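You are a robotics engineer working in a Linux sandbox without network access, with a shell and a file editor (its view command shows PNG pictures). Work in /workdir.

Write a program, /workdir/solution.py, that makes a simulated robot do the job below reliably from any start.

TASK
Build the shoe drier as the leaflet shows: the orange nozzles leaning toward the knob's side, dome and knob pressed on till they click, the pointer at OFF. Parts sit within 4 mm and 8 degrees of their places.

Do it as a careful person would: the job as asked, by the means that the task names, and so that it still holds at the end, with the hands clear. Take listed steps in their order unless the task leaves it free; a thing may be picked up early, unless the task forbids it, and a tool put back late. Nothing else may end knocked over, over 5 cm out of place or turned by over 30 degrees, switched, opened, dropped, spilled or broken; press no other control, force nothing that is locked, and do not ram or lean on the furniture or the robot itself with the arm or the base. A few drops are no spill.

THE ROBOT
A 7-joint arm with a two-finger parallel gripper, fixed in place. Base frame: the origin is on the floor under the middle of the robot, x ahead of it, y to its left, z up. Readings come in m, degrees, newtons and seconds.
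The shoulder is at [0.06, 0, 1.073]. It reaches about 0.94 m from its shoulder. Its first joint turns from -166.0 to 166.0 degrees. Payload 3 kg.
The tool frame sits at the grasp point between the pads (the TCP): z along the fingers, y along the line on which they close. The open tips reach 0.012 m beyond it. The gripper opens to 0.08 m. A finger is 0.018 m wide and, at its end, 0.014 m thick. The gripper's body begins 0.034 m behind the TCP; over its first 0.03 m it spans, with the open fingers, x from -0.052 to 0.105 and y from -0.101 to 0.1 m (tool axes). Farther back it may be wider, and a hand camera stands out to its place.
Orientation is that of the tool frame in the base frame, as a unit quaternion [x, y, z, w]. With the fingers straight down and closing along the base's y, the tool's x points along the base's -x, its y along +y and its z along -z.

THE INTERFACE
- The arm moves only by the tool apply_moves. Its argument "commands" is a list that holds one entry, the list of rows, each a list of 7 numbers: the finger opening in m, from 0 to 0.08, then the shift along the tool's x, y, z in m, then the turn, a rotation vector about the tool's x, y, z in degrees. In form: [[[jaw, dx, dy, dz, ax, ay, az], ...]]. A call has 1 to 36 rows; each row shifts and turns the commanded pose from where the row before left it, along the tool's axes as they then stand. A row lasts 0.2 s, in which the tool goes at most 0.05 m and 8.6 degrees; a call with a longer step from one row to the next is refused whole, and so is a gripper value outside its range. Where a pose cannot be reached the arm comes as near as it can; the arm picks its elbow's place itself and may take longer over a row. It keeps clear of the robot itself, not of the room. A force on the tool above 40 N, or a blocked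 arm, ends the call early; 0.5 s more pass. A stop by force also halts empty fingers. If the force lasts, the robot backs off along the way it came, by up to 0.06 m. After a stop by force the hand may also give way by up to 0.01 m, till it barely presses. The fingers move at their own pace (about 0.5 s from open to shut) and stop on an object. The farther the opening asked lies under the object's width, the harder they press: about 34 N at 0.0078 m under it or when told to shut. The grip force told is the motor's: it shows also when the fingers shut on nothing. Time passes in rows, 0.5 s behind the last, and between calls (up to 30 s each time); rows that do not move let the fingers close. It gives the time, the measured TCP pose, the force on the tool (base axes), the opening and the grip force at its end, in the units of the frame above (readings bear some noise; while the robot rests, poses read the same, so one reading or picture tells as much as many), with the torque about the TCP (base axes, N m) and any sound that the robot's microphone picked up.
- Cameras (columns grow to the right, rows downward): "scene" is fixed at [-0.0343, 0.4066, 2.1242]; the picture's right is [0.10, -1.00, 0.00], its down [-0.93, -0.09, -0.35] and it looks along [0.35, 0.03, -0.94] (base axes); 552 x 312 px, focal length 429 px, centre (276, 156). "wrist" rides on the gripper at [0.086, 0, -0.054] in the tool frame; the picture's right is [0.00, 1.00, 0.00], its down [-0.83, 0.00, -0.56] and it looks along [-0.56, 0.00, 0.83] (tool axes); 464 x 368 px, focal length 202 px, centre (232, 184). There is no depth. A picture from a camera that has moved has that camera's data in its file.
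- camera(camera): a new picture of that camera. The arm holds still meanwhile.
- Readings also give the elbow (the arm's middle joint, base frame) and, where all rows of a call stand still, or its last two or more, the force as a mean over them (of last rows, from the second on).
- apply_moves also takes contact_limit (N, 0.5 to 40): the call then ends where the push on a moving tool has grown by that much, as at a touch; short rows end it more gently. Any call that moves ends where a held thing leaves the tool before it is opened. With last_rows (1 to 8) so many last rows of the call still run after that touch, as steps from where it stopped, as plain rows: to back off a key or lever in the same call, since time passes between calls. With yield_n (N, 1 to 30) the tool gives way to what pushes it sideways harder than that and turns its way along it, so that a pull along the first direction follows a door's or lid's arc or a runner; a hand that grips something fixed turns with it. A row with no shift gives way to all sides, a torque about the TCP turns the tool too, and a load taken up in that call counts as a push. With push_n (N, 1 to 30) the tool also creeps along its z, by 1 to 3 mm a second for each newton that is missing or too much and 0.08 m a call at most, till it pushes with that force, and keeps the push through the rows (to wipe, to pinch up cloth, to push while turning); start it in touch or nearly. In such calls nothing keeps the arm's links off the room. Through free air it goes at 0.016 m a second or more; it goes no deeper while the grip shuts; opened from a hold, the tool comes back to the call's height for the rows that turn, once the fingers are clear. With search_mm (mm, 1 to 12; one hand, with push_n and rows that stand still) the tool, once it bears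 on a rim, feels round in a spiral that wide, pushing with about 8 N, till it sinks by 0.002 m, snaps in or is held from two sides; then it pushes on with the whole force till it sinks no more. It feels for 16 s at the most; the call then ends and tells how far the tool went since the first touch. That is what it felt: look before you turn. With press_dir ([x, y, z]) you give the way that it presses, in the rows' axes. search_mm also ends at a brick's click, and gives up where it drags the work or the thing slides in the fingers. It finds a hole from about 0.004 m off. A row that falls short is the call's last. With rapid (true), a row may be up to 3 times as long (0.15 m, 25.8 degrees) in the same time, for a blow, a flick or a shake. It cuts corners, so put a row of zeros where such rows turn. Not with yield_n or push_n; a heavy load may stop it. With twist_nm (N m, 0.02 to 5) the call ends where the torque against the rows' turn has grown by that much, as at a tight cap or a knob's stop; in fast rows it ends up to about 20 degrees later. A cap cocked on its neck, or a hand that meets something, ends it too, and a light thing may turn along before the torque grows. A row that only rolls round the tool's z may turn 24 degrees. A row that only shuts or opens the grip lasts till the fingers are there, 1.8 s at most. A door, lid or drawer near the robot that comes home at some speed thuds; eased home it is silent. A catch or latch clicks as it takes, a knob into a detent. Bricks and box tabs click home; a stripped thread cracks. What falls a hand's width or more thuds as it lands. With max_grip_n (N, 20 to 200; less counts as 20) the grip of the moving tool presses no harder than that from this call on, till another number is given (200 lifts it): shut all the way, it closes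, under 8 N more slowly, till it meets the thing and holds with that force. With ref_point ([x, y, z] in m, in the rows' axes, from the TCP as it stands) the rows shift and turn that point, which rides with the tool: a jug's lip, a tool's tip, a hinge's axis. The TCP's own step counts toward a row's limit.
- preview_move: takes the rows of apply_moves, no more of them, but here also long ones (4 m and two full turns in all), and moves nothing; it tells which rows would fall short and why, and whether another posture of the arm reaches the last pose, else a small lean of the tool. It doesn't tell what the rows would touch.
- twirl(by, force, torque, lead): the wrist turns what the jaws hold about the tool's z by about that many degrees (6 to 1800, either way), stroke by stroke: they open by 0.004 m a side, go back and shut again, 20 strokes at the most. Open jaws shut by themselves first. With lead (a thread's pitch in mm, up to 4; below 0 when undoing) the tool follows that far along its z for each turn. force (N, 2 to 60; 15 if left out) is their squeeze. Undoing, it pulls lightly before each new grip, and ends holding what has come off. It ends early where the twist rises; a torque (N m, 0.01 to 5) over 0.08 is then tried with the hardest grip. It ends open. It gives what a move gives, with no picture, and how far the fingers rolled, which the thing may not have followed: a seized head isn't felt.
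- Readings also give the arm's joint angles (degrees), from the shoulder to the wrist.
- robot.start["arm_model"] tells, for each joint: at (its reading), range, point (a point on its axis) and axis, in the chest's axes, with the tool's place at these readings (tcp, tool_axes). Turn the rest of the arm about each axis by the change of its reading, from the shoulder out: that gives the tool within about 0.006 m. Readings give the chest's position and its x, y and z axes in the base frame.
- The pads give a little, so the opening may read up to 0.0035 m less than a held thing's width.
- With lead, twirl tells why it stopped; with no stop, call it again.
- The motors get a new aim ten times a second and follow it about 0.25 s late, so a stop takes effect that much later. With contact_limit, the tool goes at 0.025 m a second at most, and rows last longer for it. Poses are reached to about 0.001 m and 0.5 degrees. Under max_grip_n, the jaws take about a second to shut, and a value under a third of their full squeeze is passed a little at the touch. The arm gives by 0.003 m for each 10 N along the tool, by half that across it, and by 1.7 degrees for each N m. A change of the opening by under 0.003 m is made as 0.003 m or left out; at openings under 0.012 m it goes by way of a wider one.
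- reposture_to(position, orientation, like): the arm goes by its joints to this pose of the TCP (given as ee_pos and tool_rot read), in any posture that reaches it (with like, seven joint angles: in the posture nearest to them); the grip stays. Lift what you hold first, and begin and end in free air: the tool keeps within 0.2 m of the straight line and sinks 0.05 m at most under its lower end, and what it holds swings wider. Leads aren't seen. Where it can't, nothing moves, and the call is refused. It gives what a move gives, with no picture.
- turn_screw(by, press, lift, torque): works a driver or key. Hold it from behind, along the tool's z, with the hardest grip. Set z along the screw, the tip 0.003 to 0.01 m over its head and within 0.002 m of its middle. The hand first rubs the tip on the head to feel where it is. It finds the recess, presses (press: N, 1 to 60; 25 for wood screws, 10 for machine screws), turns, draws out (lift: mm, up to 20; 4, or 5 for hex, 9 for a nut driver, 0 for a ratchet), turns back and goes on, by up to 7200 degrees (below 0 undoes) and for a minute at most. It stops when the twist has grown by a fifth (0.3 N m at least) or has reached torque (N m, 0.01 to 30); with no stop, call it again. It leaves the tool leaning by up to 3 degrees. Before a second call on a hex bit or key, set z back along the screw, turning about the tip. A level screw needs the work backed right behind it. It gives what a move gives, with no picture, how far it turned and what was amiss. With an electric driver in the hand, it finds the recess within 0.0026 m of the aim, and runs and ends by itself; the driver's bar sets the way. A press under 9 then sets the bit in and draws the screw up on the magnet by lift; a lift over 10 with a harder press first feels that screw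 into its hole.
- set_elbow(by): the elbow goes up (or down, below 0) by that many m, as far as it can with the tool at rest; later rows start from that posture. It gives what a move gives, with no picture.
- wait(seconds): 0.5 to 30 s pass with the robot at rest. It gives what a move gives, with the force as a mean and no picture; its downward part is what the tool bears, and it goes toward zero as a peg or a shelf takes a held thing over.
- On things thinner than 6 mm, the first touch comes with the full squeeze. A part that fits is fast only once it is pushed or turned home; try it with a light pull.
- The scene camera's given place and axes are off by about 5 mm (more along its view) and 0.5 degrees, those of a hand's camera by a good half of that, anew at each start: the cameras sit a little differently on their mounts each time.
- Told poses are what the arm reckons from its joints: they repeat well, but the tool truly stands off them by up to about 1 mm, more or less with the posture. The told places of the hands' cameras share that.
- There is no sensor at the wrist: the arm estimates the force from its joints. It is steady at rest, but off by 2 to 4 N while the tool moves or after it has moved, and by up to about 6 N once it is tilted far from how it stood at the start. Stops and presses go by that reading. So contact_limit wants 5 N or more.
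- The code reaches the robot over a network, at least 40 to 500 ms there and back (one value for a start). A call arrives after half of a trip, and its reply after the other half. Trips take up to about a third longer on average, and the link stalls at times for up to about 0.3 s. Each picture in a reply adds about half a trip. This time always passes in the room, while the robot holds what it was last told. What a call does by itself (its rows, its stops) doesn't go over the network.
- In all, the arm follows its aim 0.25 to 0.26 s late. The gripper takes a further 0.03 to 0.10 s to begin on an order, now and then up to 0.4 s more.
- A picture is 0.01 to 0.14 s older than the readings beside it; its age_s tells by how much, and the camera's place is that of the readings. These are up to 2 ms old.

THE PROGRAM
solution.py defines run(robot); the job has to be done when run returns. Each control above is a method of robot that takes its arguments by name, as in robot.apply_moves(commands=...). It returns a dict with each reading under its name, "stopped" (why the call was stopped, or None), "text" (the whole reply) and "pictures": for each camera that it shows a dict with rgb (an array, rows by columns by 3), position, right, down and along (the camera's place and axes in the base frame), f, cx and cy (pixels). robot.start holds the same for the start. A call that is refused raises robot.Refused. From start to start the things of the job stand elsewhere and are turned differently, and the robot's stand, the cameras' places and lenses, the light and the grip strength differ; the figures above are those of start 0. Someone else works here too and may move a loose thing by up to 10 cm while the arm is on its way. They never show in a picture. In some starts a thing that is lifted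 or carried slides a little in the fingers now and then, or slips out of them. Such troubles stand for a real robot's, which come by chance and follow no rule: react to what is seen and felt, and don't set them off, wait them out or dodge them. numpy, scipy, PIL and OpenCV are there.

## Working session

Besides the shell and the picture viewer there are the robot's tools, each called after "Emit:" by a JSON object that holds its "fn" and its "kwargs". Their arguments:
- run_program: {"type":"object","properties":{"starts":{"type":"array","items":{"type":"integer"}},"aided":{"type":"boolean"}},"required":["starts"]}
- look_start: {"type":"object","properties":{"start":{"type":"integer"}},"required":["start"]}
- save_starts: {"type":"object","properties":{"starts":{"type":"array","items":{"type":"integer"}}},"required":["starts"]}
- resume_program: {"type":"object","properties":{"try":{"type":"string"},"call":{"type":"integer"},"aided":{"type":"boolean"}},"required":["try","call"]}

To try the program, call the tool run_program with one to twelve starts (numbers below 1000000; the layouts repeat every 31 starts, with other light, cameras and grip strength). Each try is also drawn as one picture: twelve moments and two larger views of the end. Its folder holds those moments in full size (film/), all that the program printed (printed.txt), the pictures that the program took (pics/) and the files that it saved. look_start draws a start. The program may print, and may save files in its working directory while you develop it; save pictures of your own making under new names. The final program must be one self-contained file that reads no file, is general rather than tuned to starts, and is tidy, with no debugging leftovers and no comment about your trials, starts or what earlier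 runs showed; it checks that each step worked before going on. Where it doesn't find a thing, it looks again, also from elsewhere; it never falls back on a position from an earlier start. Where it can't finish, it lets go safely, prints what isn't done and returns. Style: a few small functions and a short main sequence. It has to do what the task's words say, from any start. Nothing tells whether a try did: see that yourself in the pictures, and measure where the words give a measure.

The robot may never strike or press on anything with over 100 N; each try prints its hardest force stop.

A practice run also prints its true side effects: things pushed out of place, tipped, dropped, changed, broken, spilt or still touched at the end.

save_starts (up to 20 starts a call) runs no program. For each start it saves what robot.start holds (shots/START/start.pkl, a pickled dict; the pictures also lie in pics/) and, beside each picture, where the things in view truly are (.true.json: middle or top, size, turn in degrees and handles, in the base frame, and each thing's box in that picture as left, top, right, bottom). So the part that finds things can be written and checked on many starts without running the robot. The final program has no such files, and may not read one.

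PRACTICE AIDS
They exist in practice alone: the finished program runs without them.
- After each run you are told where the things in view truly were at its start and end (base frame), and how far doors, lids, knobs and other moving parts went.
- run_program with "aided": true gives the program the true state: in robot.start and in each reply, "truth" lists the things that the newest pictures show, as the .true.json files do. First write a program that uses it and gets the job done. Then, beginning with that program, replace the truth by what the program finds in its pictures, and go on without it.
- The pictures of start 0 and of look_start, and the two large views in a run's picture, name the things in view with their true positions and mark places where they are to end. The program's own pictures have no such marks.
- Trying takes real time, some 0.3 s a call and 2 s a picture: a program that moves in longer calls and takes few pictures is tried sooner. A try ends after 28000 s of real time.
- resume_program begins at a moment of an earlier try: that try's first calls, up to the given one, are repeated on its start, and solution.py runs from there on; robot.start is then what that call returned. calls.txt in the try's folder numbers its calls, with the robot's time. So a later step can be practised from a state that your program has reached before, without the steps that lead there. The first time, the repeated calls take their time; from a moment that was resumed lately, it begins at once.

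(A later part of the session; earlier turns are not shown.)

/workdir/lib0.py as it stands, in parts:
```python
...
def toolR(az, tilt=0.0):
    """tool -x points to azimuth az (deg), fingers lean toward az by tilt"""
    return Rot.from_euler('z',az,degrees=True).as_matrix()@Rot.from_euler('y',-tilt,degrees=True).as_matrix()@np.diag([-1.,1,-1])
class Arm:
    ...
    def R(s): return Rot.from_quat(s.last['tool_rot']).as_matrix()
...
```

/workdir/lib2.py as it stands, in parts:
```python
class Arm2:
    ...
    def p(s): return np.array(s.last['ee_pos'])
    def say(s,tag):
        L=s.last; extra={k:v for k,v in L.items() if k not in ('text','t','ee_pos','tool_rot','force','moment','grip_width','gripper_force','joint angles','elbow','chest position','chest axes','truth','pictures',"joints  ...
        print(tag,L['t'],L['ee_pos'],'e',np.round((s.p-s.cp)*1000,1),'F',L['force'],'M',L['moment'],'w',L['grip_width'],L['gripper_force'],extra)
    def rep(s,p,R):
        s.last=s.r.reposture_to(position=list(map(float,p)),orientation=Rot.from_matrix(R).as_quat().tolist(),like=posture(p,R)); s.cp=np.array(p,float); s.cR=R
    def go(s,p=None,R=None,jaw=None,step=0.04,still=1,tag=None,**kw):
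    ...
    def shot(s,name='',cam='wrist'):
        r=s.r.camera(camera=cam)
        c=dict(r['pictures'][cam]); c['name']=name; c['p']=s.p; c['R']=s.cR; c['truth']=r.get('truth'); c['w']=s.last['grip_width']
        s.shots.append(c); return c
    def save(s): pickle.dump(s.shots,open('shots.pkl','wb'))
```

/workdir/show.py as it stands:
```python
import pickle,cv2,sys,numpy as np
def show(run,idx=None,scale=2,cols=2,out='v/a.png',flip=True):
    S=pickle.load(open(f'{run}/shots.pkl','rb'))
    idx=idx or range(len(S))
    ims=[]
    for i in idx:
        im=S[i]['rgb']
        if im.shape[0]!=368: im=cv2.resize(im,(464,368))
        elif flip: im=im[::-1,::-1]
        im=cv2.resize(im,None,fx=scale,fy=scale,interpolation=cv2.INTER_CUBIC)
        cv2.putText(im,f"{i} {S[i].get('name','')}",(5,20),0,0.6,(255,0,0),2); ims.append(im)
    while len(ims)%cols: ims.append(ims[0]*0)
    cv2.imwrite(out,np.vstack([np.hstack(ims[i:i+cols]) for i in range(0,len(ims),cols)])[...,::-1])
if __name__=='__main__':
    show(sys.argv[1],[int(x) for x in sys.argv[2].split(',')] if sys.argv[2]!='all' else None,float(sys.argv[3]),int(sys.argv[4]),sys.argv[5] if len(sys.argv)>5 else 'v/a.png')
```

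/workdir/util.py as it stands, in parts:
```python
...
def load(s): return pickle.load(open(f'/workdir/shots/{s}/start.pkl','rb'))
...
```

Emit:
{"fn": "run_program", "kwargs": {"starts": [26], "aided": true}}

```text
start 26: the program ran to its end; ended at 194 s after 138 calls; force stops 1, the hardest at 49 N; side effects: none; picture: runs/009_start26/film.png
truly, at the start (base frame, m): drier base middle [0.45, 0.408, 0.779], turned -45.0 degrees; cedar plug middle [0.278, 0.393, 0.755], turned -11.0 degrees; drip collar middle [0.148, 0.622, 0.751], turned -82.0 degrees; long air duct middle [0.647, 0.425, 0.82], turned -28.0 degrees; shoe nozzle middle [0.642, 0.245, 0.771], turned -131.0 degrees; short air duct middle [0.654, 0.299, 0.79], turned -31.0 degrees; glove nozzle middle [0.479, 0.165, 0.775], turned 143.0 degrees; drip collar middle [0.247, 0.524, 0.751], turned -150.0 degrees; long air duct middle [0.372, 0.635, 0.82], turned 11.0 degrees; shoe nozzle middle [0.631, 0.103, 0.771], turned 57.0 degrees; short air duct middle [0.632, 0.186, 0.79], turned -13.0 degrees; glove nozzle middle [0.583, 0.164, 0.775], turned -40.0 degrees; vent dome middle [0.114, 0.486, 0.758], turned 48.0 degrees; timer knob middle [0.35, 0.277, 0.75], turned 93.0 degrees
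truly, at the end (base frame, m): drier base middle [0.451, 0.408, 0.779], turned -45.0 degrees; cedar plug middle [0.382, 0.403, 0.811], turned -10.0 degrees; drip collar middle [0.148, 0.622, 0.751], turned -82.0 degrees; long air duct middle [0.647, 0.425, 0.82], turned -28.0 degrees; shoe nozzle middle [0.642, 0.245, 0.771], turned -131.0 degrees; short air duct middle [0.654, 0.299, 0.79], turned -31.0 degrees; glove nozzle middle [0.496, 0.285, 0.912], turned 136.0 degrees; drip collar middle [0.432, 0.475, 0.806], turned 135.0 degrees; long air duct middle [0.432, 0.475, 0.875], turned -45.0 degrees; shoe nozzle middle [0.424, 0.467, 0.964], turned -45.0 degrees; short air duct middle [0.497, 0.285, 0.845], turned -45.0 degrees; glove nozzle middle [0.583, 0.164, 0.775], turned -40.0 degrees; vent dome middle [0.127, 0.464, 0.758], turned 44.0 degrees; timer knob middle [0.446, 0.34, 0.808], turned 45.0 degrees
.6305, 0.1865, 1.1208] e [-0.5 -0.3  0.8] F [0.0, -0.1, 0.4] M [0.03, 0.04, -0.02] w 0.018 33.2 {'stops so far': '1, the hardest at 49 N'}
above 160.9 [0.4962, 0.2859, 0.9105] e [0.2 0.6 0.5] F [0.4, 0.2, -0.4] M [-0.09, -0.14, 0.06] w 0.018 33.1 {'stops so far': '1, the hardest at 49 N'}
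down 163.3 [0.4962, 0.2857, 0.8806] e [0.2 0.4 4.6] F [0.8, -1.1, 0.0] M [0.12, 0.08, 0.23] w 0.018 32.5 {'stopped': "stopped in row 7: the force on the tool changed by as much as was asked; the commanded pose now lies on the row's line, as far along as the tool got", 'stops so far': '1, the hardest at 49 N', 'stopped in row 7': "the force on the tool changed by as much as was asked; the commanded pose now lies on the row's line, as far along as the tool got"}
push 165.1 [0.4964, 0.2857, 0.8806] e [0.2 0.  0. ] F [-1.8, -3.0, 8.8] M [0.13, 0.22, 0.22] w 0.018 32.9 {'mean force': [-1.36, -2.85, 7.96], 'stops so far': '1, the hardest at 49 N'}
seat 0.0006
open 166.9 [0.4963, 0.2857, 0.8806] e [-0.1  0.   0. ] F [0.8, -0.8, -0.4] M [0.03, 0.06, 0.25] w 0.04 0.1 {'mean force': [0.74, -0.9, -0.24], 'stops so far': '1, the hardest at 49 N'}
===== glove
grip 176.6 [0.4783, 0.1656, 0.7922] e [ 0.  -0.   0.2] F [1.5, -0.5, -0.2] M [0.08, 0.2, 0.15] w 0.0203 32.6 {'mean force': [1.54, -0.48, -0.17], 'stops so far': '1, the hardest at 49 N'}
lift 179.3 [0.4786, 0.1651, 1.1203] e [ 0.3 -0.5  0.3] F [-0.5, -0.4, -0.3] M [0.05, -0.15, 0.03] w 0.0203 32.5 {'stops so far': '1, the hardest at 49 N'}
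above 182.4 [0.4961, 0.2856, 0.9526] e [ 0.1  0.3 -0.4] F [1.1, -1.5, 0.7] M [0.23, 0.1, 0.07] w 0.0203 33.0 {'stops so far': '1, the hardest at 49 N'}
down 184.7 [0.4962, 0.2854, 0.9292] e [0.2 0.1 6.2] F [0.4, -1.1, 0.8] M [0.11, 0.03, 0.14] w 0.0203 33.1 {'stopped': "stopped in row 7: the force on the tool changed by as much as was asked; the commanded pose now lies on the row's line, as far along as the tool got", 'stops so far': '1, the hardest at 49 N', 'stopped in row 7': "the force on the tool changed by as much as was asked; the commanded pose now lies on the row's line, as far along as the tool got"}
push 186.5 [0.4966, 0.2857, 0.9291] e [ 0.4  0.3 -0.1] F [-1.8, -2.5, 8.9] M [-0.01, 0.21, 0.13] w 0.0203 32.7 {'mean force': [-1.27, -2.1, 7.39], 'stops so far': '1, the hardest at 49 N'}
seat 0.0821
open 188.2 [0.4963, 0.2855, 0.9291] e [-0.3 -0.2  0. ] F [-0.4, -0.4, 1.1] M [-0.02, -0.02, 0.12] w 0.0454 0.1 {'mean force': [-0.42, -0.4, 1.16], 'stops so far': '1, the hardest at 49 N'}
```

```bash
cd /workdir; R=$(ls -d runs/*start26 | tail -1); head -c 7000 $R/printed.txt; python3 show.py $R 1,2,3,4,6,7,8,9,11,12,13,14,16,17,18,19 0.8 4; python3 show.py $R 21,22,23,24,26,27,28,29,31,32,33,34,36,37,38,40 0.8 4 v/b.png
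```

```text
===== plug
grip 7.6 [0.2779, 0.3927, 0.7669] e [ 0.1 -0.3 -0.1] F [0.7, -2.2, 0.3] M [0.3, -0.15, 0.27] w 0.0349 32.8 {'mean force': [0.69, -2.26, 0.2]}
lift 10.3 [0.2783, 0.3929, 1.1202] e [ 0.5 -0.1  0.2] F [1.2, -0.5, -0.9] M [0.17, 0.02, 0.0] w 0.0349 33.4 {}
above 13.8 [0.381, 0.4041, 0.8395] e [-0.3  0.2 -0.5] F [0.3, -0.4, 0.2] M [-0.01, -0.02, 0.06] w 0.0349 32.5 {}
down 15.3 [0.3815, 0.4031, 0.8316] e [ 0.2 -0.8 13.6] F [0.5, -1.9, -2.1] M [0.09, 0.07, 0.03] w 0.0349 32.9 {'stopped': "stopped in row 4: the force on the tool changed by as much as was asked; the commanded pose now lies on the row's line, as far along as the tool got", 'stopped in row 4': "the force on the tool changed by as much as was asked; the commanded pose now lies on the row's line, as far along as the tool got"}
push 17.1 [0.3815, 0.4036, 0.8302] e [ 0.   0.5 -1.4] F [-0.5, -3.5, 4.1] M [0.03, 0.07, 0.09] w 0.0349 33.2 {'mean force': [-0.5, -3.66, 3.98]}
seat 0.0082
open 18.8 [0.3815, 0.4036, 0.8302] e [0. 0. 0.] F [0.9, -0.7, 0.0] M [0.08, 0.06, 0.11] w 0.0551 0.1 {'mean force': [0.81, -0.83, -0.1]}
===== dome
None 29.4 [0.1131, 0.4916, 0.7883] e [-0.4  5.6 24.3] F [-0.6, -1.6, 0.2] M [0.23, -0.12, 0.1] w 0.07 0.1 {'stopped': 'stopped in row 4: the force on the tool passed its limit at 49 N (the readings are from after the stop); the commanded pose is now the measured one', 'stops so far': '1, the hardest at 49 N', 'stopped in row 4': 'the force on the tool passed its limit at 49 N (the readings are from after the stop); the commanded pose is now the measured one'}
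grip 31.1 [0.1135, 0.4928, 0.7895] e [0.4 1.2 1.2] F [1.7, -0.1, 6.9] M [0.06, -0.14, -0.01] w 0.0 23.9 {'mean force': [1.42, -0.08, 6.45], 'stops so far': '1, the hardest at 49 N'}
lift 33.8 [0.1033, 0.4824, 1.12] e [-10.2  -3.6   0. ] F [1.3, -0.8, 0.3] M [0.09, 0.09, -0.02] w 0.0 23.5 {'stops so far': '1, the hardest at 49 N'}
above 37.8 [0.3814, 0.4044, 0.8561] e [0.1 0.5 0.1] F [0.0, -0.7, -0.3] M [0.18, -0.01, 0.1] w 0.0 23.5 {'stops so far': '1, the hardest at 49 N'}
down 39.4 [0.3814, 0.4043, 0.8463] e [ 0.1  0.4 31.3] F [0.6, 1.2, 1.5] M [-0.07, 0.11, 0.2] w 0.0 23.5 {'stopped': "stopped in row 4: the force on the tool changed by as much as was asked; the commanded pose now lies on the row's line, as far along as the tool got", 'stops so far': '1, the hardest at 49 N', 'stopped in row 4': "the force on the tool changed by as much as was asked; the commanded pose now lies on the row's line, as far along as the tool got"}
push 41.1 [0.3817, 0.4049, 0.8383] e [ 0.3  0.6 -8. ] F [-4.0, -4.7, 27.1] M [-0.21, 0.11, 0.16] w 0.0 23.9 {'mean force': [-2.81, -3.58, 18.63], 'stops so far': '1, the hardest at 49 N'}
seat 0.0193
open 43.1 [0.382, 0.4049, 0.838] e [ 0.3  0.  -0.3] F [1.3, -1.1, 0.8] M [0.14, 0.08, -0.08] w 0.0698 0.1 {'mean force': [0.98, -0.59, 0.74], 'stops so far': '1, the hardest at 49 N'}
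===== knob
grip 53.5 [0.3488, 0.2772, 0.7567] e [-0.1 -0.   0.7] F [0.3, -0.6, 0.5] M [0.14, 0.08, 0.13] w 0.0286 32.8 {'mean force': [0.2, -0.8, 0.58], 'stops so far': '1, the hardest at 49 N'}
lift 56.4 [0.3485, 0.277, 1.121] e [-0.4 -0.2  1. ] F [2.0, -0.5, -0.1] M [0.09, 0.16, 0.01] w 0.0286 33.8 {'stops so far': '1, the hardest at 49 N'}
above 60.6 [0.4448, 0.3408, 0.8285] e [-0.2  0.4 -0.5] F [1.1, -1.3, -0.8] M [0.15, 0.1, 0.05] w 0.0286 33.3 {'stops so far': '1, the hardest at 49 N'}
down 62.4 [0.4449, 0.3406, 0.8151] e [-0.1  0.2  8.1] F [1.0, -1.3, 4.8] M [-0.03, 0.18, 0.07] w 0.0286 33.5 {'stopped': "stopped in row 5: the force on the tool changed by as much as was asked; the commanded pose now lies on the row's line, as far along as the tool got", 'stops so far': '1, the hardest at 49 N', 'stopped in row 5': "the force on the tool changed by as much as was asked; the commanded pose now lies on the row's line, as far along as the tool got"}
push 64.1 [0.4452, 0.3407, 0.8129] e [ 0.3  0.1 -2.2] F [-8.0, -7.8, 29.2] M [-0.17, 0.03, 0.01] w 0.0286 32.7 {'mean force': [-6.09, -6.52, 23.69], 'stops so far': '1, the hardest at 49 N'}
seat 0.0019
open 67.1 [0.4453, 0.3407, 0.8142] e [0.1 0.  1.3] F [1.7, -0.7, -0.3] M [0.13, 0.16, 0.02] w 0.0497 0.1 {'mean force': [1.61, -0.76, -0.17], 'stops so far': '1, the hardest at 49 N'}
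===== collar
grip 80.1 [0.2457, 0.5239, 0.7613] e [-0.3 -0.4  0.3] F [0.2, -0.6, 0.8] M [0.19, -0.22, 0.19] w 0.0398 33.1 {'mean force': [0.15, -0.71, 0.84], 'stops so far': '1, the hardest at 49 N'}
lift 83.0 [0.2461, 0.5248, 1.1203] e [0.2 0.5 0.3] F [0.4, -2.1, -0.8] M [0.25, -0.11, 0.16] w 0.0398 33.2 {'stops so far': '1, the hardest at 49 N'}
above 87.3 [0.4314, 0.4751, 0.8463] e [-0.  -0.3  0.3] F [0.7, -0.3, 0.0] M [0.02, 0.14, 0.09] w 0.0398 33.3 {'stops so far': '1, the hardest at 49 N'}
down 89.8 [0.4315, 0.4756, 0.8162] e [0.1 0.2 4.2] F [0.7, -2.2, 0.7] M [0.34, 0.03, 0.12] w 0.0398 33.3 {'stopped': "stopped in row 7: the force on the tool changed by as much as was asked; the commanded pose now lies on the row's line, as far along as the tool got", 'stops so far': '1, the hardest at 49 N', 'stopped in row 7': "the force on the tool changed by as much as was asked; the commanded pose now lies on the row's line, as far along as the tool got"}
push 91.6 [0.432, 0.4756, 0.8161] e [ 0.5  0.  -0.1] F [0.7, -2.6, 4.2] M [0.17, 0.17, 0.12] w 0.0398 33.1 {'mean force': [-0.25, -1.96, 4.67], 'stops so far': '1, the hardest at 49 N'}
seat 0.0001
open 93.1 [0.4318, 0.4757, 0.8162] e [-0.2  0.1  0.1] F [0.9, -0.7, 0.3] M [0.06, 0.09, 0.15] w 0.0556 0.2 {'mean force': [0.71, -0.73, 0.45], 'stops so far': '1, the hardest at 49 N'}
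===== long
grip 103.2 [0.3709, 0.6358, 0.8853] e [-0.7  0.2  0.3] F [1.5, -0.2, 0.7] M [0.06, 0.12, 0.17] w 0.0259 32.9 {'mean force': [1.49, -0.09, 0.67], 'stops so far': '1, the hardest at 49 N'}
lift 105.5 [0.3716, 0.6349, 1.1211] e [-0.  -0.7  1.1] F [1.3, -0.3, -0.4] M [0.04, 0.13, 0.01] w 0.0259 33.4 {'stops so far': '1, the hardest at 49 N'}
above 108.9 [0.4315, 0.4754, 0.9696] e [ 0.1 -0.  -0.4] F [1.5, 0.2, -0.1] M [0.04, -0.01, 0.08] w 0.0259 33.1 {'stops so far': '1, the hardest at 49 N'}
down 111.3 [0.432, 0.4753, 0.9402] e [ 0.6 -0.1  4.2] F [1.0, -1.1, 0.9] M [0.1, 0.16, 0.02] w 0.0259 33.2 {'stopped': "stopped in row 7: the force on the tool changed by as much as was asked; the commanded pose now lies on the row's line, as far along as the tool got", 'stops so far': '1, the hardest at 49 N', 'stopped in row 7': "the force on the tool changed by as much as was asked; the commanded pose now lies on the row's line, as far along as the tool got"}
push 113.1 [0.4321, 0.4755, 0.9402] e [0.1 0.2 0. ] F [0.9, -1.9, 7.0] M [0.0, 0.25, 0.08] w 0.0259 32.4 {'mean force': [1.17, -1.64, 6.8], 'stops so far': '1, the hardest at 49 N'}
seat 0.0002
open 114.8 [0.4321, 0.4754, 0.9401] e [ 0.  -0.1 -0.1] F [1.3, -0.7, 1.3] M [0.08, 0.17, 0.07] w 0.05 0.1 {'mean force': [1.31, -0.68, 1.42], 'stops so far': '1, the hardest at 49 N'}
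===== shoe
grip 125.1 [0.6206, 0.1097, 0.7823] 
```

View /workdir/v/a.png

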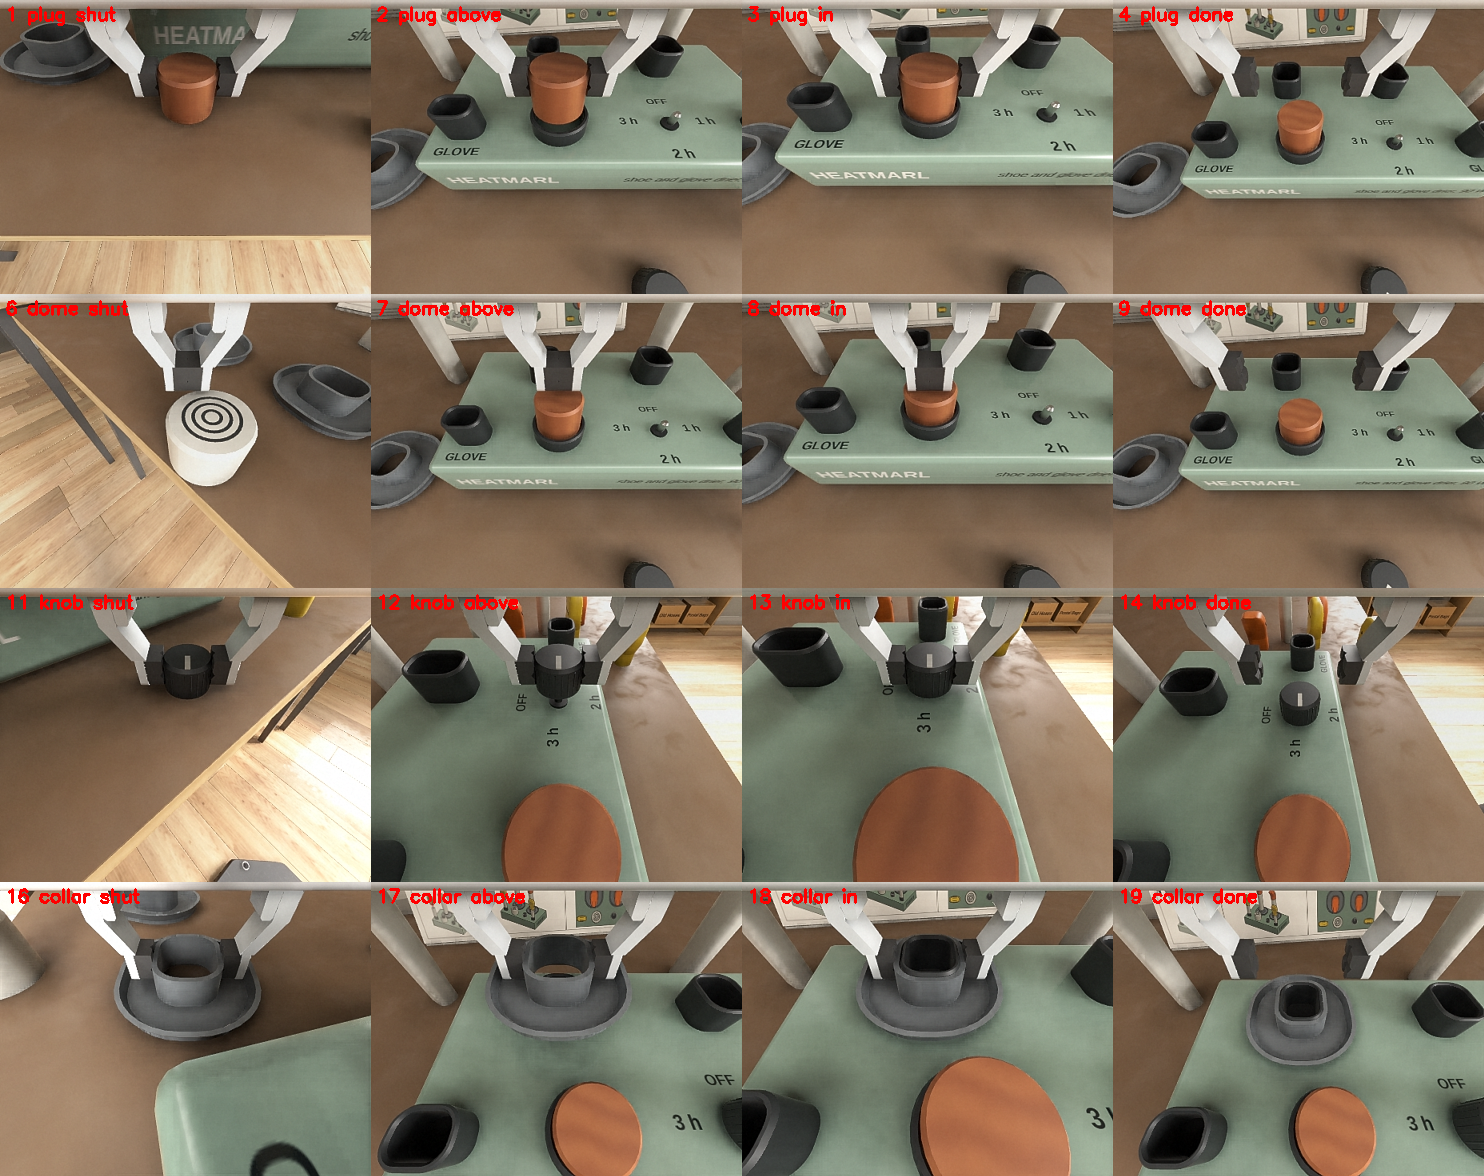

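View /workdir/v/b.png

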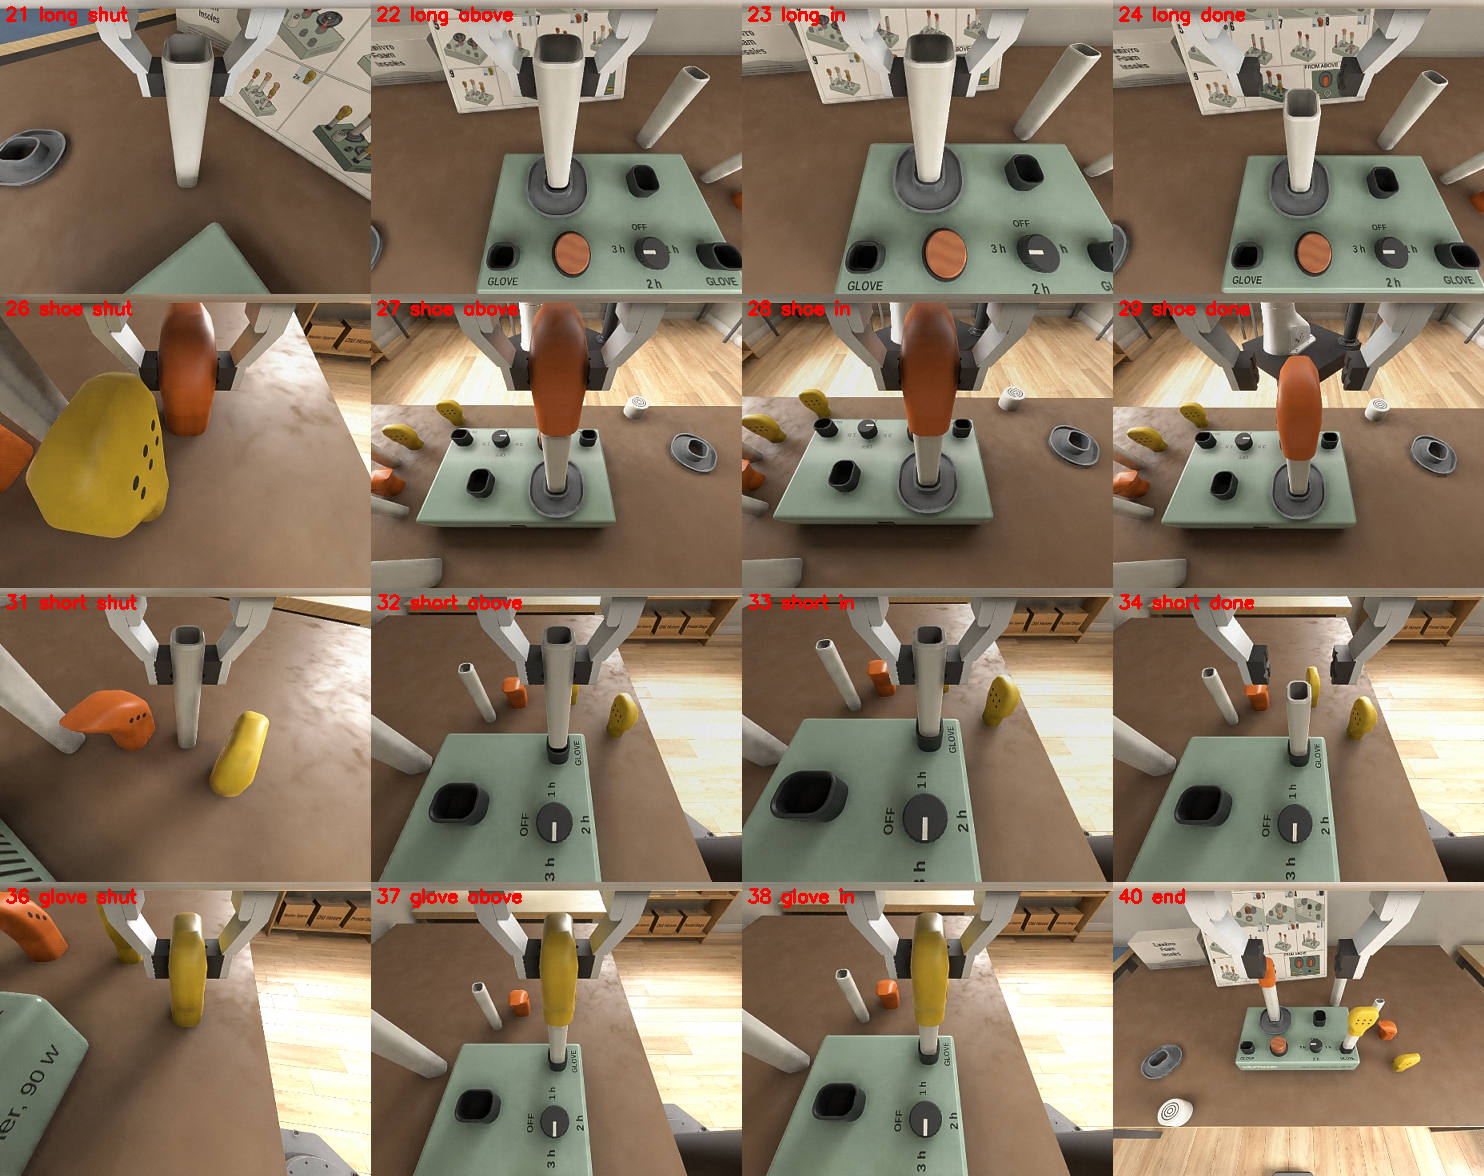

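```bash
cd /workdir; R=runs/009_start26; grep -A8 "== shoe" $R/printed.txt | cut -c1-130; head -32 $R/calls.txt | cut -c1-150; python3 - <<'E'
import pickle
S=pickle.load(open('/workdir/runs/009_start26/shots.pkl','rb'))
for i,c in enumerate(S[:16]): print(i,c['name'],[(t['name'][:5],t['centre'],t['tilt']) for t in c['truth'] if t['name'] in('vent dome','cedar plug','timer knob')])
E
```

```text
===== shoe
grip 125.1 [0.6206, 0.1097, 0.7823] e [-0.5 -0.2  0.3] F [0.3, -0.1, -0.4] M [0.18, 0.15, 0.06] w 0.0342 32.9 {'mean force': [0.34
lift 127.8 [0.6214, 0.1097, 1.1211] e [ 0.3 -0.2  1.1] F [0.6, -1.6, -0.4] M [0.21, 0.11, 0.16] w 0.0342 32.6 {'stops so far': '1,
above 135.1 [0.4313, 0.4756, 1.0035] e [-0.1  0.2  0.5] F [1.1, 0.0, -0.2] M [-0.02, -0.05, 0.06] w 0.0342 32.8 {'stops so far': '
down 137.7 [0.4321, 0.4758, 0.9754] e [0.7 0.4 2.4] F [0.1, -0.7, 1.9] M [0.12, -0.06, 0.13] w 0.0342 32.8 {'stopped': "stopped in
push 139.5 [0.4321, 0.476, 0.9754] e [0.  0.2 0. ] F [-0.1, -1.6, 7.4] M [0.06, 0.06, 0.1] w 0.0342 33.1 {'mean force': [0.05, -1.
seat 0.1384
open 141.0 [0.4322, 0.476, 0.9754] e [0.1 0.  0. ] F [0.2, -0.2, 0.5] M [0.09, 0.03, 0.13] w 0.0553 0.1 {'mean force': [0.24, -0.1
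===== short
1 2.3 s reposture_to
2 4.7 s apply_moves
3 6.1 s apply_moves
4 6.1 s camera
5 7.6 s apply_moves
6 7.6 s camera
7 10.3 s apply_moves
8 11.4 s reposture_to
9 13.8 s apply_moves
10 13.9 s camera
11 15.3 s apply_moves
12 17.1 s apply_moves
13 17.2 s camera
14 18.8 s apply_moves
15 20.2 s apply_moves
16 20.3 s camera
17 22.6 s apply_moves
18 24.9 s reposture_to
19 28.1 s apply_moves
20 29.4 s apply_moves
21 29.4 s camera
22 31.1 s apply_moves
23 31.2 s camera
24 33.8 s apply_moves
25 35.6 s reposture_to
26 37.8 s apply_moves
27 37.9 s camera
28 39.4 s apply_moves
29 41.1 s apply_moves
30 41.2 s camera
31 43.1 s apply_moves
32 44.3 s apply_moves
0 plug open [('cedar', [0.278, 0.393, 0.755], 0), ('vent ', [0.114, 0.486, 0.758], 0), ('timer', [0.35, 0.277, 0.75], 0)]
1 plug shut [('cedar', [0.278, 0.393, 0.756], 0), ('vent ', [0.114, 0.486, 0.758], 0), ('timer', [0.35, 0.277, 0.75], 0)]
2 plug above [('cedar', [0.382, 0.404, 0.828], 0), ('vent ', [0.114, 0.486, 0.758], 0), ('timer', [0.35, 0.277, 0.75], 0)]
3 plug in [('cedar', [0.382, 0.404, 0.819], 0), ('vent ', [0.114, 0.486, 0.758], 0), ('timer', [0.35, 0.277, 0.75], 0)]
4 plug done [('cedar', [0.382, 0.404, 0.819], 0), ('vent ', [0.114, 0.486, 0.758], 0), ('timer', [0.35, 0.277, 0.75], 0)]
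5 dome open [('cedar', [0.382, 0.404, 0.819], 0), ('vent ', [0.158, 0.464, 0.759], 1), ('timer', [0.35, 0.277, 0.75], 0)]
6 dome shut [('cedar', [0.382, 0.404, 0.819], 0), ('vent ', [0.128, 0.464, 0.759], 0), ('timer', [0.35, 0.277, 0.75], 0)]
7 dome above [('cedar', [0.382, 0.404, 0.819], 0), ('vent ', [0.127, 0.464, 0.758], 0), ('timer', [0.35, 0.277, 0.75], 0)]
8 dome in [('cedar', [0.382, 0.403, 0.81], 0), ('vent ', [0.127, 0.464, 0.758], 0), ('timer', [0.35, 0.277, 0.75], 0)]
9 dome done [('cedar', [0.382, 0.403, 0.81], 0), ('vent ', [0.127, 0.464, 0.758], 0), ('timer', [0.35, 0.277, 0.75], 0)]
10 knob open [('cedar', [0.382, 0.403, 0.81], 0), ('vent ', [0.127, 0.464, 0.758], 0), ('timer', [0.35, 0.277, 0.75], 0)]
11 knob shut [('cedar', [0.382, 0.403, 0.81], 0), ('vent ', [0.127, 0.464, 0.758], 0), ('timer', [0.35, 0.277, 0.75], 0)]
12 knob above [('cedar', [0.382, 0.403, 0.81], 0), ('vent ', [0.127, 0.464, 0.758], 0), ('timer', [0.446, 0.34, 0.822], 0)]
13 knob in [('cedar', [0.382, 0.403, 0.81], 0), ('vent ', [0.127, 0.464, 0.758], 0), ('timer', [0.446, 0.34, 0.807], 0)]
14 knob done [('cedar', [0.382, 0.403, 0.81], 0), ('vent ', [0.127, 0.464, 0.758], 0), ('timer', [0.446, 0.34, 0.808], 0)]
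15 collar open [('cedar', [0.382, 0.403, 0.81], 0), ('vent ', [0.127, 0.464, 0.758], 0), ('timer', [0.446, 0.34, 0.808], 0)]
```

```bash
cd /workdir; sed -i "s/if k not in ('text',/if not k.startswith('stop') and k not in ('mean force','text',/; s/L\['gripper_force'\],extra)/L['gripper_force'],extra,(L['stopped'] or '')[:150])/" lib2.py
cat lib0.py kin0.py lib2.py > solution.py; cat >> solution.py <<'E'
def run(robot):
    a=Arm2(robot)
    B=np.array([0.4499,0.40898]); by=np.degrees(-0.78415); RB=Rot.from_euler('z',by,degrees=True).as_matrix()[:2,:2]
    def tr(name): return [(t['centre'],t['yaw'],t['tilt']) for t in a.shot()['truth'] if t['name'].endswith(name)]
    def pp(name,xy,az,gz,opn,seat,sz,az2,rim,push,offs):
        print('=====',name)
        a.rep([*xy,1.10],toolR(az)); 
        if name=='dome':
            for h in (.3,.25,.2,.15,.1,.07,.05):
                a.go([*xy,.74+gz+h],jaw=opn); T=tr(name); print(h,T)
            xy=np.array(T[0][0][:2])+[-.0004,.0003]
        a.go([*xy,.74+gz+.05],jaw=opn); a.go([*xy,.74+gz],step=.015)
        a.go(jaw=0,still=2); a.go([*xy,1.12])
        S0=B+RB@np.array(seat)/1000
        a.rep([*S0,1.12],toolR(az2)); a.go([*S0,.795+rim+gz+.004]); R=toolR(az2)
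        for off in offs:
            S=S0+R[:2,:2]@np.array(off)/1000
            a.go([*S,.795+rim+gz+.004])
            a.go([*S,.795+sz+gz-.004],step=.005,still=0,contact_limit=6); z1=a.p[2]-gz-.795
            a.go(still=8,push_n=5); print(off,'z',round(z1,4),round(a.p[2]-gz-.795,4))
            if off!=(0,0): a.go([*a.p[:2],.795+rim+gz+.004],step=.01)
        for f in push:
            a.go(still=8,push_n=f,tag='push%d'%f)
        print('seat',round(a.p[2]-gz-.795,4))
        if len(push)>1:
            a.go(a.p+[0,0,.004],step=.001,tag='pull')
            a.go(a.p-[0,0,.003],step=.001,tag='back',contact_limit=8)
        a.go(jaw=opn,still=1); a.go([*S,a.p[2]+.04],step=.02); print(tr(name)); a.go([*S,1.12])
    O=[(1.2,0),(0,1.2),(2.2,0),(0,2.2),(3.2,0),(0,0)]
    pp('plug',[0.27778, 0.39304],45,.027,.055,(-45,-52),0,45,.012,[8,12,20],[(0,0)])
    pp('dome',[0.11355, 0.48598],90,.024,.07,(-45,-52),0,45,.031,[10,15,20,25,30],[(0,0)])
    pp('knob',[0.34888, 0.27723],93-90,.016,.05,(45,-52),0,by-90,.012,[10,15,20,25,30],[(0,0)])
    pp('collar',[0.24595, 0.52433],np.degrees(-2.61361)+270,.021,.056,(-60,34),0,by+90,.024,[5],O)
    pp('long air duct',[0.37162, 0.63563],np.degrees(.18852)+90,.145,.05,(-60,34),0,by+90,.024,[8],O)
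    pp('shoe nozzle',[0.6211, 0.10994],np.degrees(.98505)-90,.042,.055,(-60,34),.14,by-90,.16,[8],O)
    a.save()
E
```

```text
(no output)
```

Emit:
{"fn": "run_program", "kwargs": {"starts": [26], "aided": true}}

```text
start 26: the program ran to its end; ended at 302 s after 180 calls; force stops 0; side effects: none; picture: runs/010_start26/film.png
truly, at the start (base frame, m): drier base middle [0.45, 0.408, 0.779], turned -45.0 degrees; cedar plug middle [0.278, 0.393, 0.755], turned -11.0 degrees; drip collar middle [0.148, 0.622, 0.751], turned -82.0 degrees; long air duct middle [0.647, 0.425, 0.82], turned -28.0 degrees; shoe nozzle middle [0.642, 0.245, 0.771], turned -131.0 degrees; short air duct middle [0.654, 0.299, 0.79], turned -31.0 degrees; glove nozzle middle [0.479, 0.165, 0.775], turned 143.0 degrees; drip collar middle [0.247, 0.524, 0.751], turned -150.0 degrees; long air duct middle [0.372, 0.635, 0.82], turned 11.0 degrees; shoe nozzle middle [0.631, 0.103, 0.771], turned 57.0 degrees; short air duct middle [0.632, 0.186, 0.79], turned -13.0 degrees; glove nozzle middle [0.583, 0.164, 0.775], turned -40.0 degrees; vent dome middle [0.114, 0.486, 0.758], turned 48.0 degrees; timer knob middle [0.35, 0.277, 0.75], turned 93.0 degrees
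truly, at the end (base frame, m): drier base middle [0.45, 0.408, 0.779], turned -45.0 degrees; drip collar middle [0.148, 0.622, 0.751], turned -82.0 degrees; long air duct middle [0.647, 0.425, 0.82], turned -28.0 degrees; shoe nozzle middle [0.642, 0.245, 0.771], turned -131.0 degrees; short air duct middle [0.654, 0.299, 0.79], turned -31.0 degrees; glove nozzle middle [0.479, 0.165, 0.775], turned 143.0 degrees; drip collar middle [0.372, 0.636, 0.751], turned -169.0 degrees; long air duct middle [0.432, 0.475, 0.875], turned -45.0 degrees; shoe nozzle middle [0.424, 0.467, 0.964], turned -45.0 degrees; short air duct middle [0.632, 0.186, 0.79], turned -13.0 degrees; glove nozzle middle [0.583, 0.164, 0.775], turned -40.0 degrees; vent dome middle [0.381, 0.403, 0.814], turned 2.0 degrees; timer knob middle [0.445, 0.34, 0.807], turned -46.0 degrees; shoe drier leaflet middle [0.629, 0.738, 0.873], turned -37.0 degrees
e now lies on the row's line, as far along as the tool got
(3.2, 0) z 0.0237 0.0237
None 235.2 [0.4309, 0.4754, 0.9397] e [-0.5 -0.   3.7] F [0.2, 0.1, 1.0] M [0.08, -0.04, 0.19] w 0.0259 32.8 {} stopped in row 7: the force on the tool changed by as much as was asked; the commanded pose now lies on the row's line, as far along as the tool got
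(0, 0) z -0.0003 -0.0003
push8 239.9 [0.4314, 0.4758, 0.9397] e [0.3 0.2 0. ] F [-0.9, -1.4, 8.0] M [-0.01, 0.11, 0.21] w 0.0259 32.6 {} 
seat -0.0003
[([0.647, 0.425, 0.82], -28.0, 0), ([0.431, 0.474, 0.875], -45.0, 0)]
===== shoe nozzle
None 265.3 [0.4326, 0.4764, 0.9946] e [ 0.3  0.1 21.6] F [0.8, -0.2, -0.3] M [0.05, 0.03, 0.07] w 0.0346 32.9 {} stopped in row 4: the force on the tool changed by as much as was asked; the commanded pose now lies on the row's line, as far along as the tool got
(1.2, 0) z 0.1576 0.1574
None 270.7 [0.4316, 0.4753, 0.9978] e [-0.7  0.7 24.8] F [0.2, -0.3, -0.9] M [0.23, 0.06, 0.03] w 0.0344 33.0 {} stopped in row 2: the force on the tool changed by as much as was asked; the commanded pose now lies on the row's line, as far along as the tool got
(0, 1.2) z 0.1608 0.159
None 276.2 [0.4339, 0.4772, 0.9963] e [ 0.9  0.2 23.3] F [-0.9, -0.3, -1.6] M [0.14, -0.06, -0.01] w 0.0344 32.7 {} stopped in row 3: the force on the tool changed by as much as was asked; the commanded pose now lies on the row's line, as far along as the tool got
(2.2, 0) z 0.1593 0.1588
None 281.7 [0.432, 0.4746, 0.9961] e [-1.   0.7 23.1] F [-1.7, 1.0, -2.7] M [0.13, 0.12, 0.01] w 0.0344 32.6 {} stopped in row 3: the force on the tool changed by as much as was asked; the commanded pose now lies on the row's line, as far along as the tool got
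(0, 2.2) z 0.1591 0.1585
None 287.2 [0.4344, 0.4763, 0.9956] e [ 0.7 -1.4 22.6] F [0.1, 0.6, -0.7] M [0.09, 0.12, 0.08] w 0.0344 32.5 {} stopped in row 3: the force on the tool changed by as much as was asked; the commanded pose now lies on the row's line, as far along as the tool got
(3.2, 0) z 0.1586 0.158
None 292.6 [0.4316, 0.4749, 0.9962] e [ 0.2 -0.5 23.2] F [1.8, -0.3, -2.6] M [0.08, 0.06, 0.07] w 0.0344 32.4 {} stopped in row 3: the force on the tool changed by as much as was asked; the commanded pose now lies on the row's line, as far along as the tool got
(0, 0) z 0.1592 0.1576
push8 297.4 [0.4316, 0.4753, 0.994] e [ 0.3  0.5 -0.6] F [2.1, -1.3, 7.3] M [-0.03, 0.07, 0.14] w 0.0344 32.3 {} 
seat 0.157
[([0.642, 0.245, 0.771], -131.0, 0), ([0.424, 0.467, 0.964], -45.0, 0)]
```

```bash
cd /workdir; R=$(ls -d runs/*start26 | tail -1); grep -v "^None" $R/printed.txt | cut -c1-200 | sed 's/stopped in row.*changed.*/TOUCH/' | head -48
```

```text
===== plug
(0, 0) z 0.0093 0.0078
push8 22.3 [0.3816, 0.4038, 0.8294] e [-0.1  0.  -0.4] F [-1.8, -6.4, 8.3] M [0.15, 0.04, 0.09] w 0.0349 33.1 {} 
push12 24.7 [0.3813, 0.4037, 0.8253] e [-0.3 -0.1 -4.1] F [-1.9, -6.9, 9.7] M [0.14, -0.07, 0.2] w 0.0349 32.5 {} 
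push20 27.1 [0.3815, 0.4038, 0.8214] e [ 0.2  0.1 -3.9] F [-5.5, -8.4, 21.5] M [-0.17, 0.14, 0.17] w 0.0349 32.8 {} 
seat -0.0006
pull 28.9 [0.3814, 0.4037, 0.8214] e [-0.1 -0.1 -4. ] F [-3.1, -8.0, 13.4] M [-0.11, 0.16, 0.21] w 0.0349 33.2 {} 
back 30.5 [0.3813, 0.4036, 0.8215] e [-0.1 -0.1  3.1] F [-0.4, -2.3, 1.3] M [0.08, 0.15, 0.16] w 0.0349 32.7 {} TOUCH
[([0.382, 0.403, 0.811], -11.0, 0)]
===== dome
0.3 [([0.114, 0.486, 0.758], 48.0, 0)]
0.25 [([0.114, 0.486, 0.758], 48.0, 0)]
0.2 [([0.114, 0.486, 0.758], 48.0, 0)]
0.15 [([0.114, 0.486, 0.758], 48.0, 0)]
0.1 [([0.114, 0.486, 0.758], 48.0, 0)]
0.07 [([0.114, 0.486, 0.758], 48.0, 0)]
0.05 [([0.114, 0.486, 0.758], 48.0, 0)]
(0, 0) z 0.0011 0.0009
push10 65.4 [0.3818, 0.4044, 0.8199] e [0.1 0.1 0. ] F [0.7, -4.1, 10.6] M [0.11, 0.13, -0.03] w 0.0515 33.1 {} 
push15 67.8 [0.3821, 0.4045, 0.8198] e [ 0.3  0.1 -0.1] F [-0.4, -5.4, 15.3] M [0.06, 0.14, -0.03] w 0.0515 33.1 {} 
push20 70.2 [0.3821, 0.4039, 0.8187] e [ 0.  -0.6 -1.1] F [-1.2, -6.3, 18.1] M [0.0, 0.15, 0.16] w 0.0515 32.8 {'heard': 'snap'} 
push25 72.6 [0.3821, 0.4039, 0.8186] e [ 0.   0.  -0.1] F [-2.8, -8.5, 25.1] M [0.0, 0.17, 0.17] w 0.0515 33.0 {} 
push30 75.0 [0.3821, 0.404, 0.8186] e [0.  0.1 0. ] F [-4.0, -10.0, 29.8] M [0.02, 0.16, 0.18] w 0.0515 32.7 {} 
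seat -0.0004
pull 76.8 [0.3821, 0.4039, 0.8186] e [ 0.  -0.1 -4. ] F [-3.0, -7.8, 22.0] M [-0.02, -0.22, 0.22] w 0.0515 32.7 {} 
back 78.2 [0.3819, 0.4036, 0.8186] e [-0.2 -0.3  3. ] F [-0.1, -1.1, 1.1] M [0.02, -0.09, 0.17] w 0.0515 32.7 {} TOUCH
[([0.382, 0.403, 0.814], 3.0, 0)]
===== knob
(0, 0) z 0.0032 0.0031
push10 108.7 [0.4456, 0.3407, 0.814] e [ 0.2  0.2 -0.1] F [1.9, -1.9, 10.6] M [0.09, 0.07, -0.02] w 0.0286 32.9 {} 
push15 111.0 [0.4456, 0.3407, 0.8139] e [ 0.   0.  -0.1] F [0.8, -3.1, 15.1] M [0.08, 0.1, -0.02] w 0.0286 33.2 {} 
push20 113.4 [0.4456, 0.34, 0.8126] e [ 0.  -0.7 -1.3] F [-4.6, -8.0, 21.0] M [0.05, 0.1, 0.05] w 0.0286 32.9 {'heard': 'snap'} 
push25 115.8 [0.4456, 0.34, 0.8126] e [0. 0. 0.] F [-6.1, -6.9, 25.1] M [0.07, 0.1, 0.0] w 0.0286 33.1 {} 
push30 118.2 [0.4457, 0.3403, 0.8122] e [ 0.1  0.3 -0.4] F [-4.4, -7.7, 29.6] M [0.09, 0.12, 0.02] w 0.0286 33.2 {} 
seat 0.0012
pull 120.0 [0.4455, 0.3402, 0.8121] e [-0.2 -0.1 -4.1] F [-0.8, -6.1, 22.5] M [-0.04, 0.29, 0.07] w 0.0286 32.9 {} 
back 121.6 [0.4452, 0.3401, 0.8121] e [-0.3 -0.1  3. ] F [0.2, -0.4, 0.8] M [-0.06, -0.1, -0.11] w 0.0286 33.0 {} TOUCH
[([0.445, 0.339, 0.807], -46.0, 0)]
===== collar
(1.2, 0) z 0.0003 0.0002
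(0, 1.2) z 0.0004 0.0004
(2.2, 0) z 0.0003 0.0002
(0, 2.2) z 0.0238 0.0217
(3.2, 0) z 0.0238 0.0237
(0, 0) z -0.0 -0.0001
push5 182.1 [0.4313, 0.4753, 0.8159] e [0.1 0.1 0. ] F [-1.4, -4.2, 7.8] M [0.4, 0.0, 0.06] w 0.0398 32.7 {} 
seat -0.0001
[([0.148, 0.622, 0.751], -82.0, 0), ([0.432, 0.475, 0.845], 135.0, 0)]
```

```bash
cd /workdir; R=runs/010_start26; grep -v "^None" $R/printed.txt | cut -c1-140 | sed -n '/== long/,$p'; python3 - <<'E'
import pickle
S=pickle.load(open('/workdir/runs/010_start26/shots.pkl','rb'))
print(len(S))
E
python3 show.py $R 10,11,12 1 3
```

```text
===== long air duct
(1.2, 0) z 0.0002 0.0002
(0, 1.2) z -0.0 -0.0
(2.2, 0) z -0.0001 -0.0001
(0, 2.2) z -0.0002 0.0001
(3.2, 0) z 0.0237 0.0237
(0, 0) z -0.0003 -0.0003
push8 239.9 [0.4314, 0.4758, 0.9397] e [0.3 0.2 0. ] F [-0.9, -1.4, 8.0] M [-0.01, 0.11, 0.21] w 0.0259 32.6 {} 
seat -0.0003
[([0.647, 0.425, 0.82], -28.0, 0), ([0.431, 0.474, 0.875], -45.0, 0)]
===== shoe nozzle
(1.2, 0) z 0.1576 0.1574
(0, 1.2) z 0.1608 0.159
(2.2, 0) z 0.1593 0.1588
(0, 2.2) z 0.1591 0.1585
(3.2, 0) z 0.1586 0.158
(0, 0) z 0.1592 0.1576
push8 297.4 [0.4316, 0.4753, 0.994] e [ 0.3  0.5 -0.6] F [2.1, -1.3, 7.3] M [-0.03, 0.07, 0.14] w 0.0344 32.3 {} 
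seat 0.157
[([0.642, 0.245, 0.771], -131.0, 0), ([0.424, 0.467, 0.964], -45.0, 0)]
13
```

View /workdir/v/a.png

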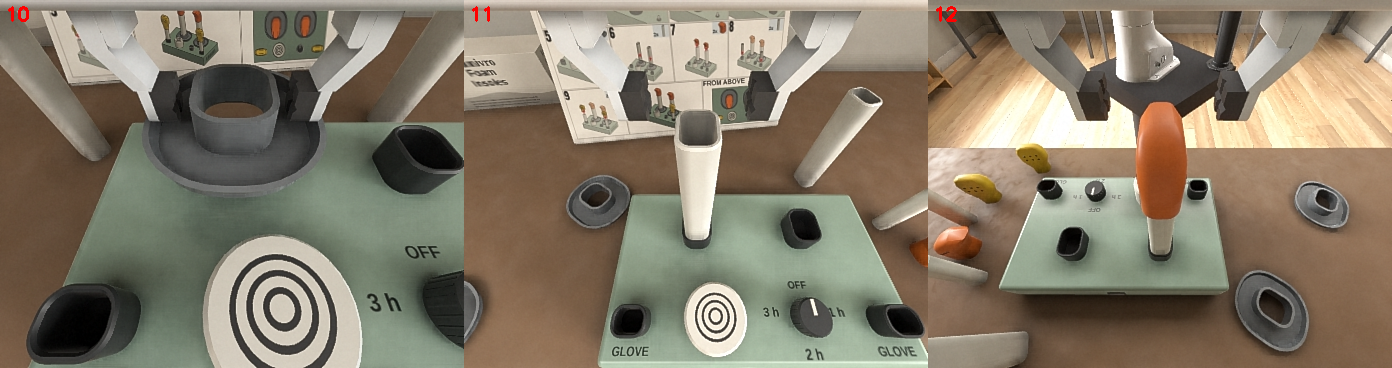

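```bash
cd /workdir; cat lib0.py kin0.py lib2.py > solution.py; cat >> solution.py <<'E'
def run(robot):
    a=Arm2(robot)
    T=[t for t in robot.start['truth'] if t['name']=='drier base'][0]
    c=np.array(T['centre']); b=np.degrees(np.arctan2(c[1],c[0]-.06))
    def at(bear,r,z): return np.array([.06+r*np.cos(np.radians(bear)),r*np.sin(np.radians(bear)),z])
    a.go([*a.cp[:2],1.15])
    for db in (-32,3,38):
        a.rep(at(b+db,.53,1.16),toolR(b+db,-10)); a.go(still=2); a.shot('near')
    for db in (35,12,-10,-30):
        a.rep(at(b+db,.76,1.14),toolR(b+db+180,-15)); a.go(still=2); a.shot('far')
    r=np.hypot(c[0]-.06,c[1])
    for roll in (90,-90):
        R=toolR(b+roll); a.rep(at(b,min(r,.72),1.0)+.0*R[:,0]+[0,0,.03],R); a.go(still=2); a.shot('cal')
    a.save()
E
```

```text
(no output)
```

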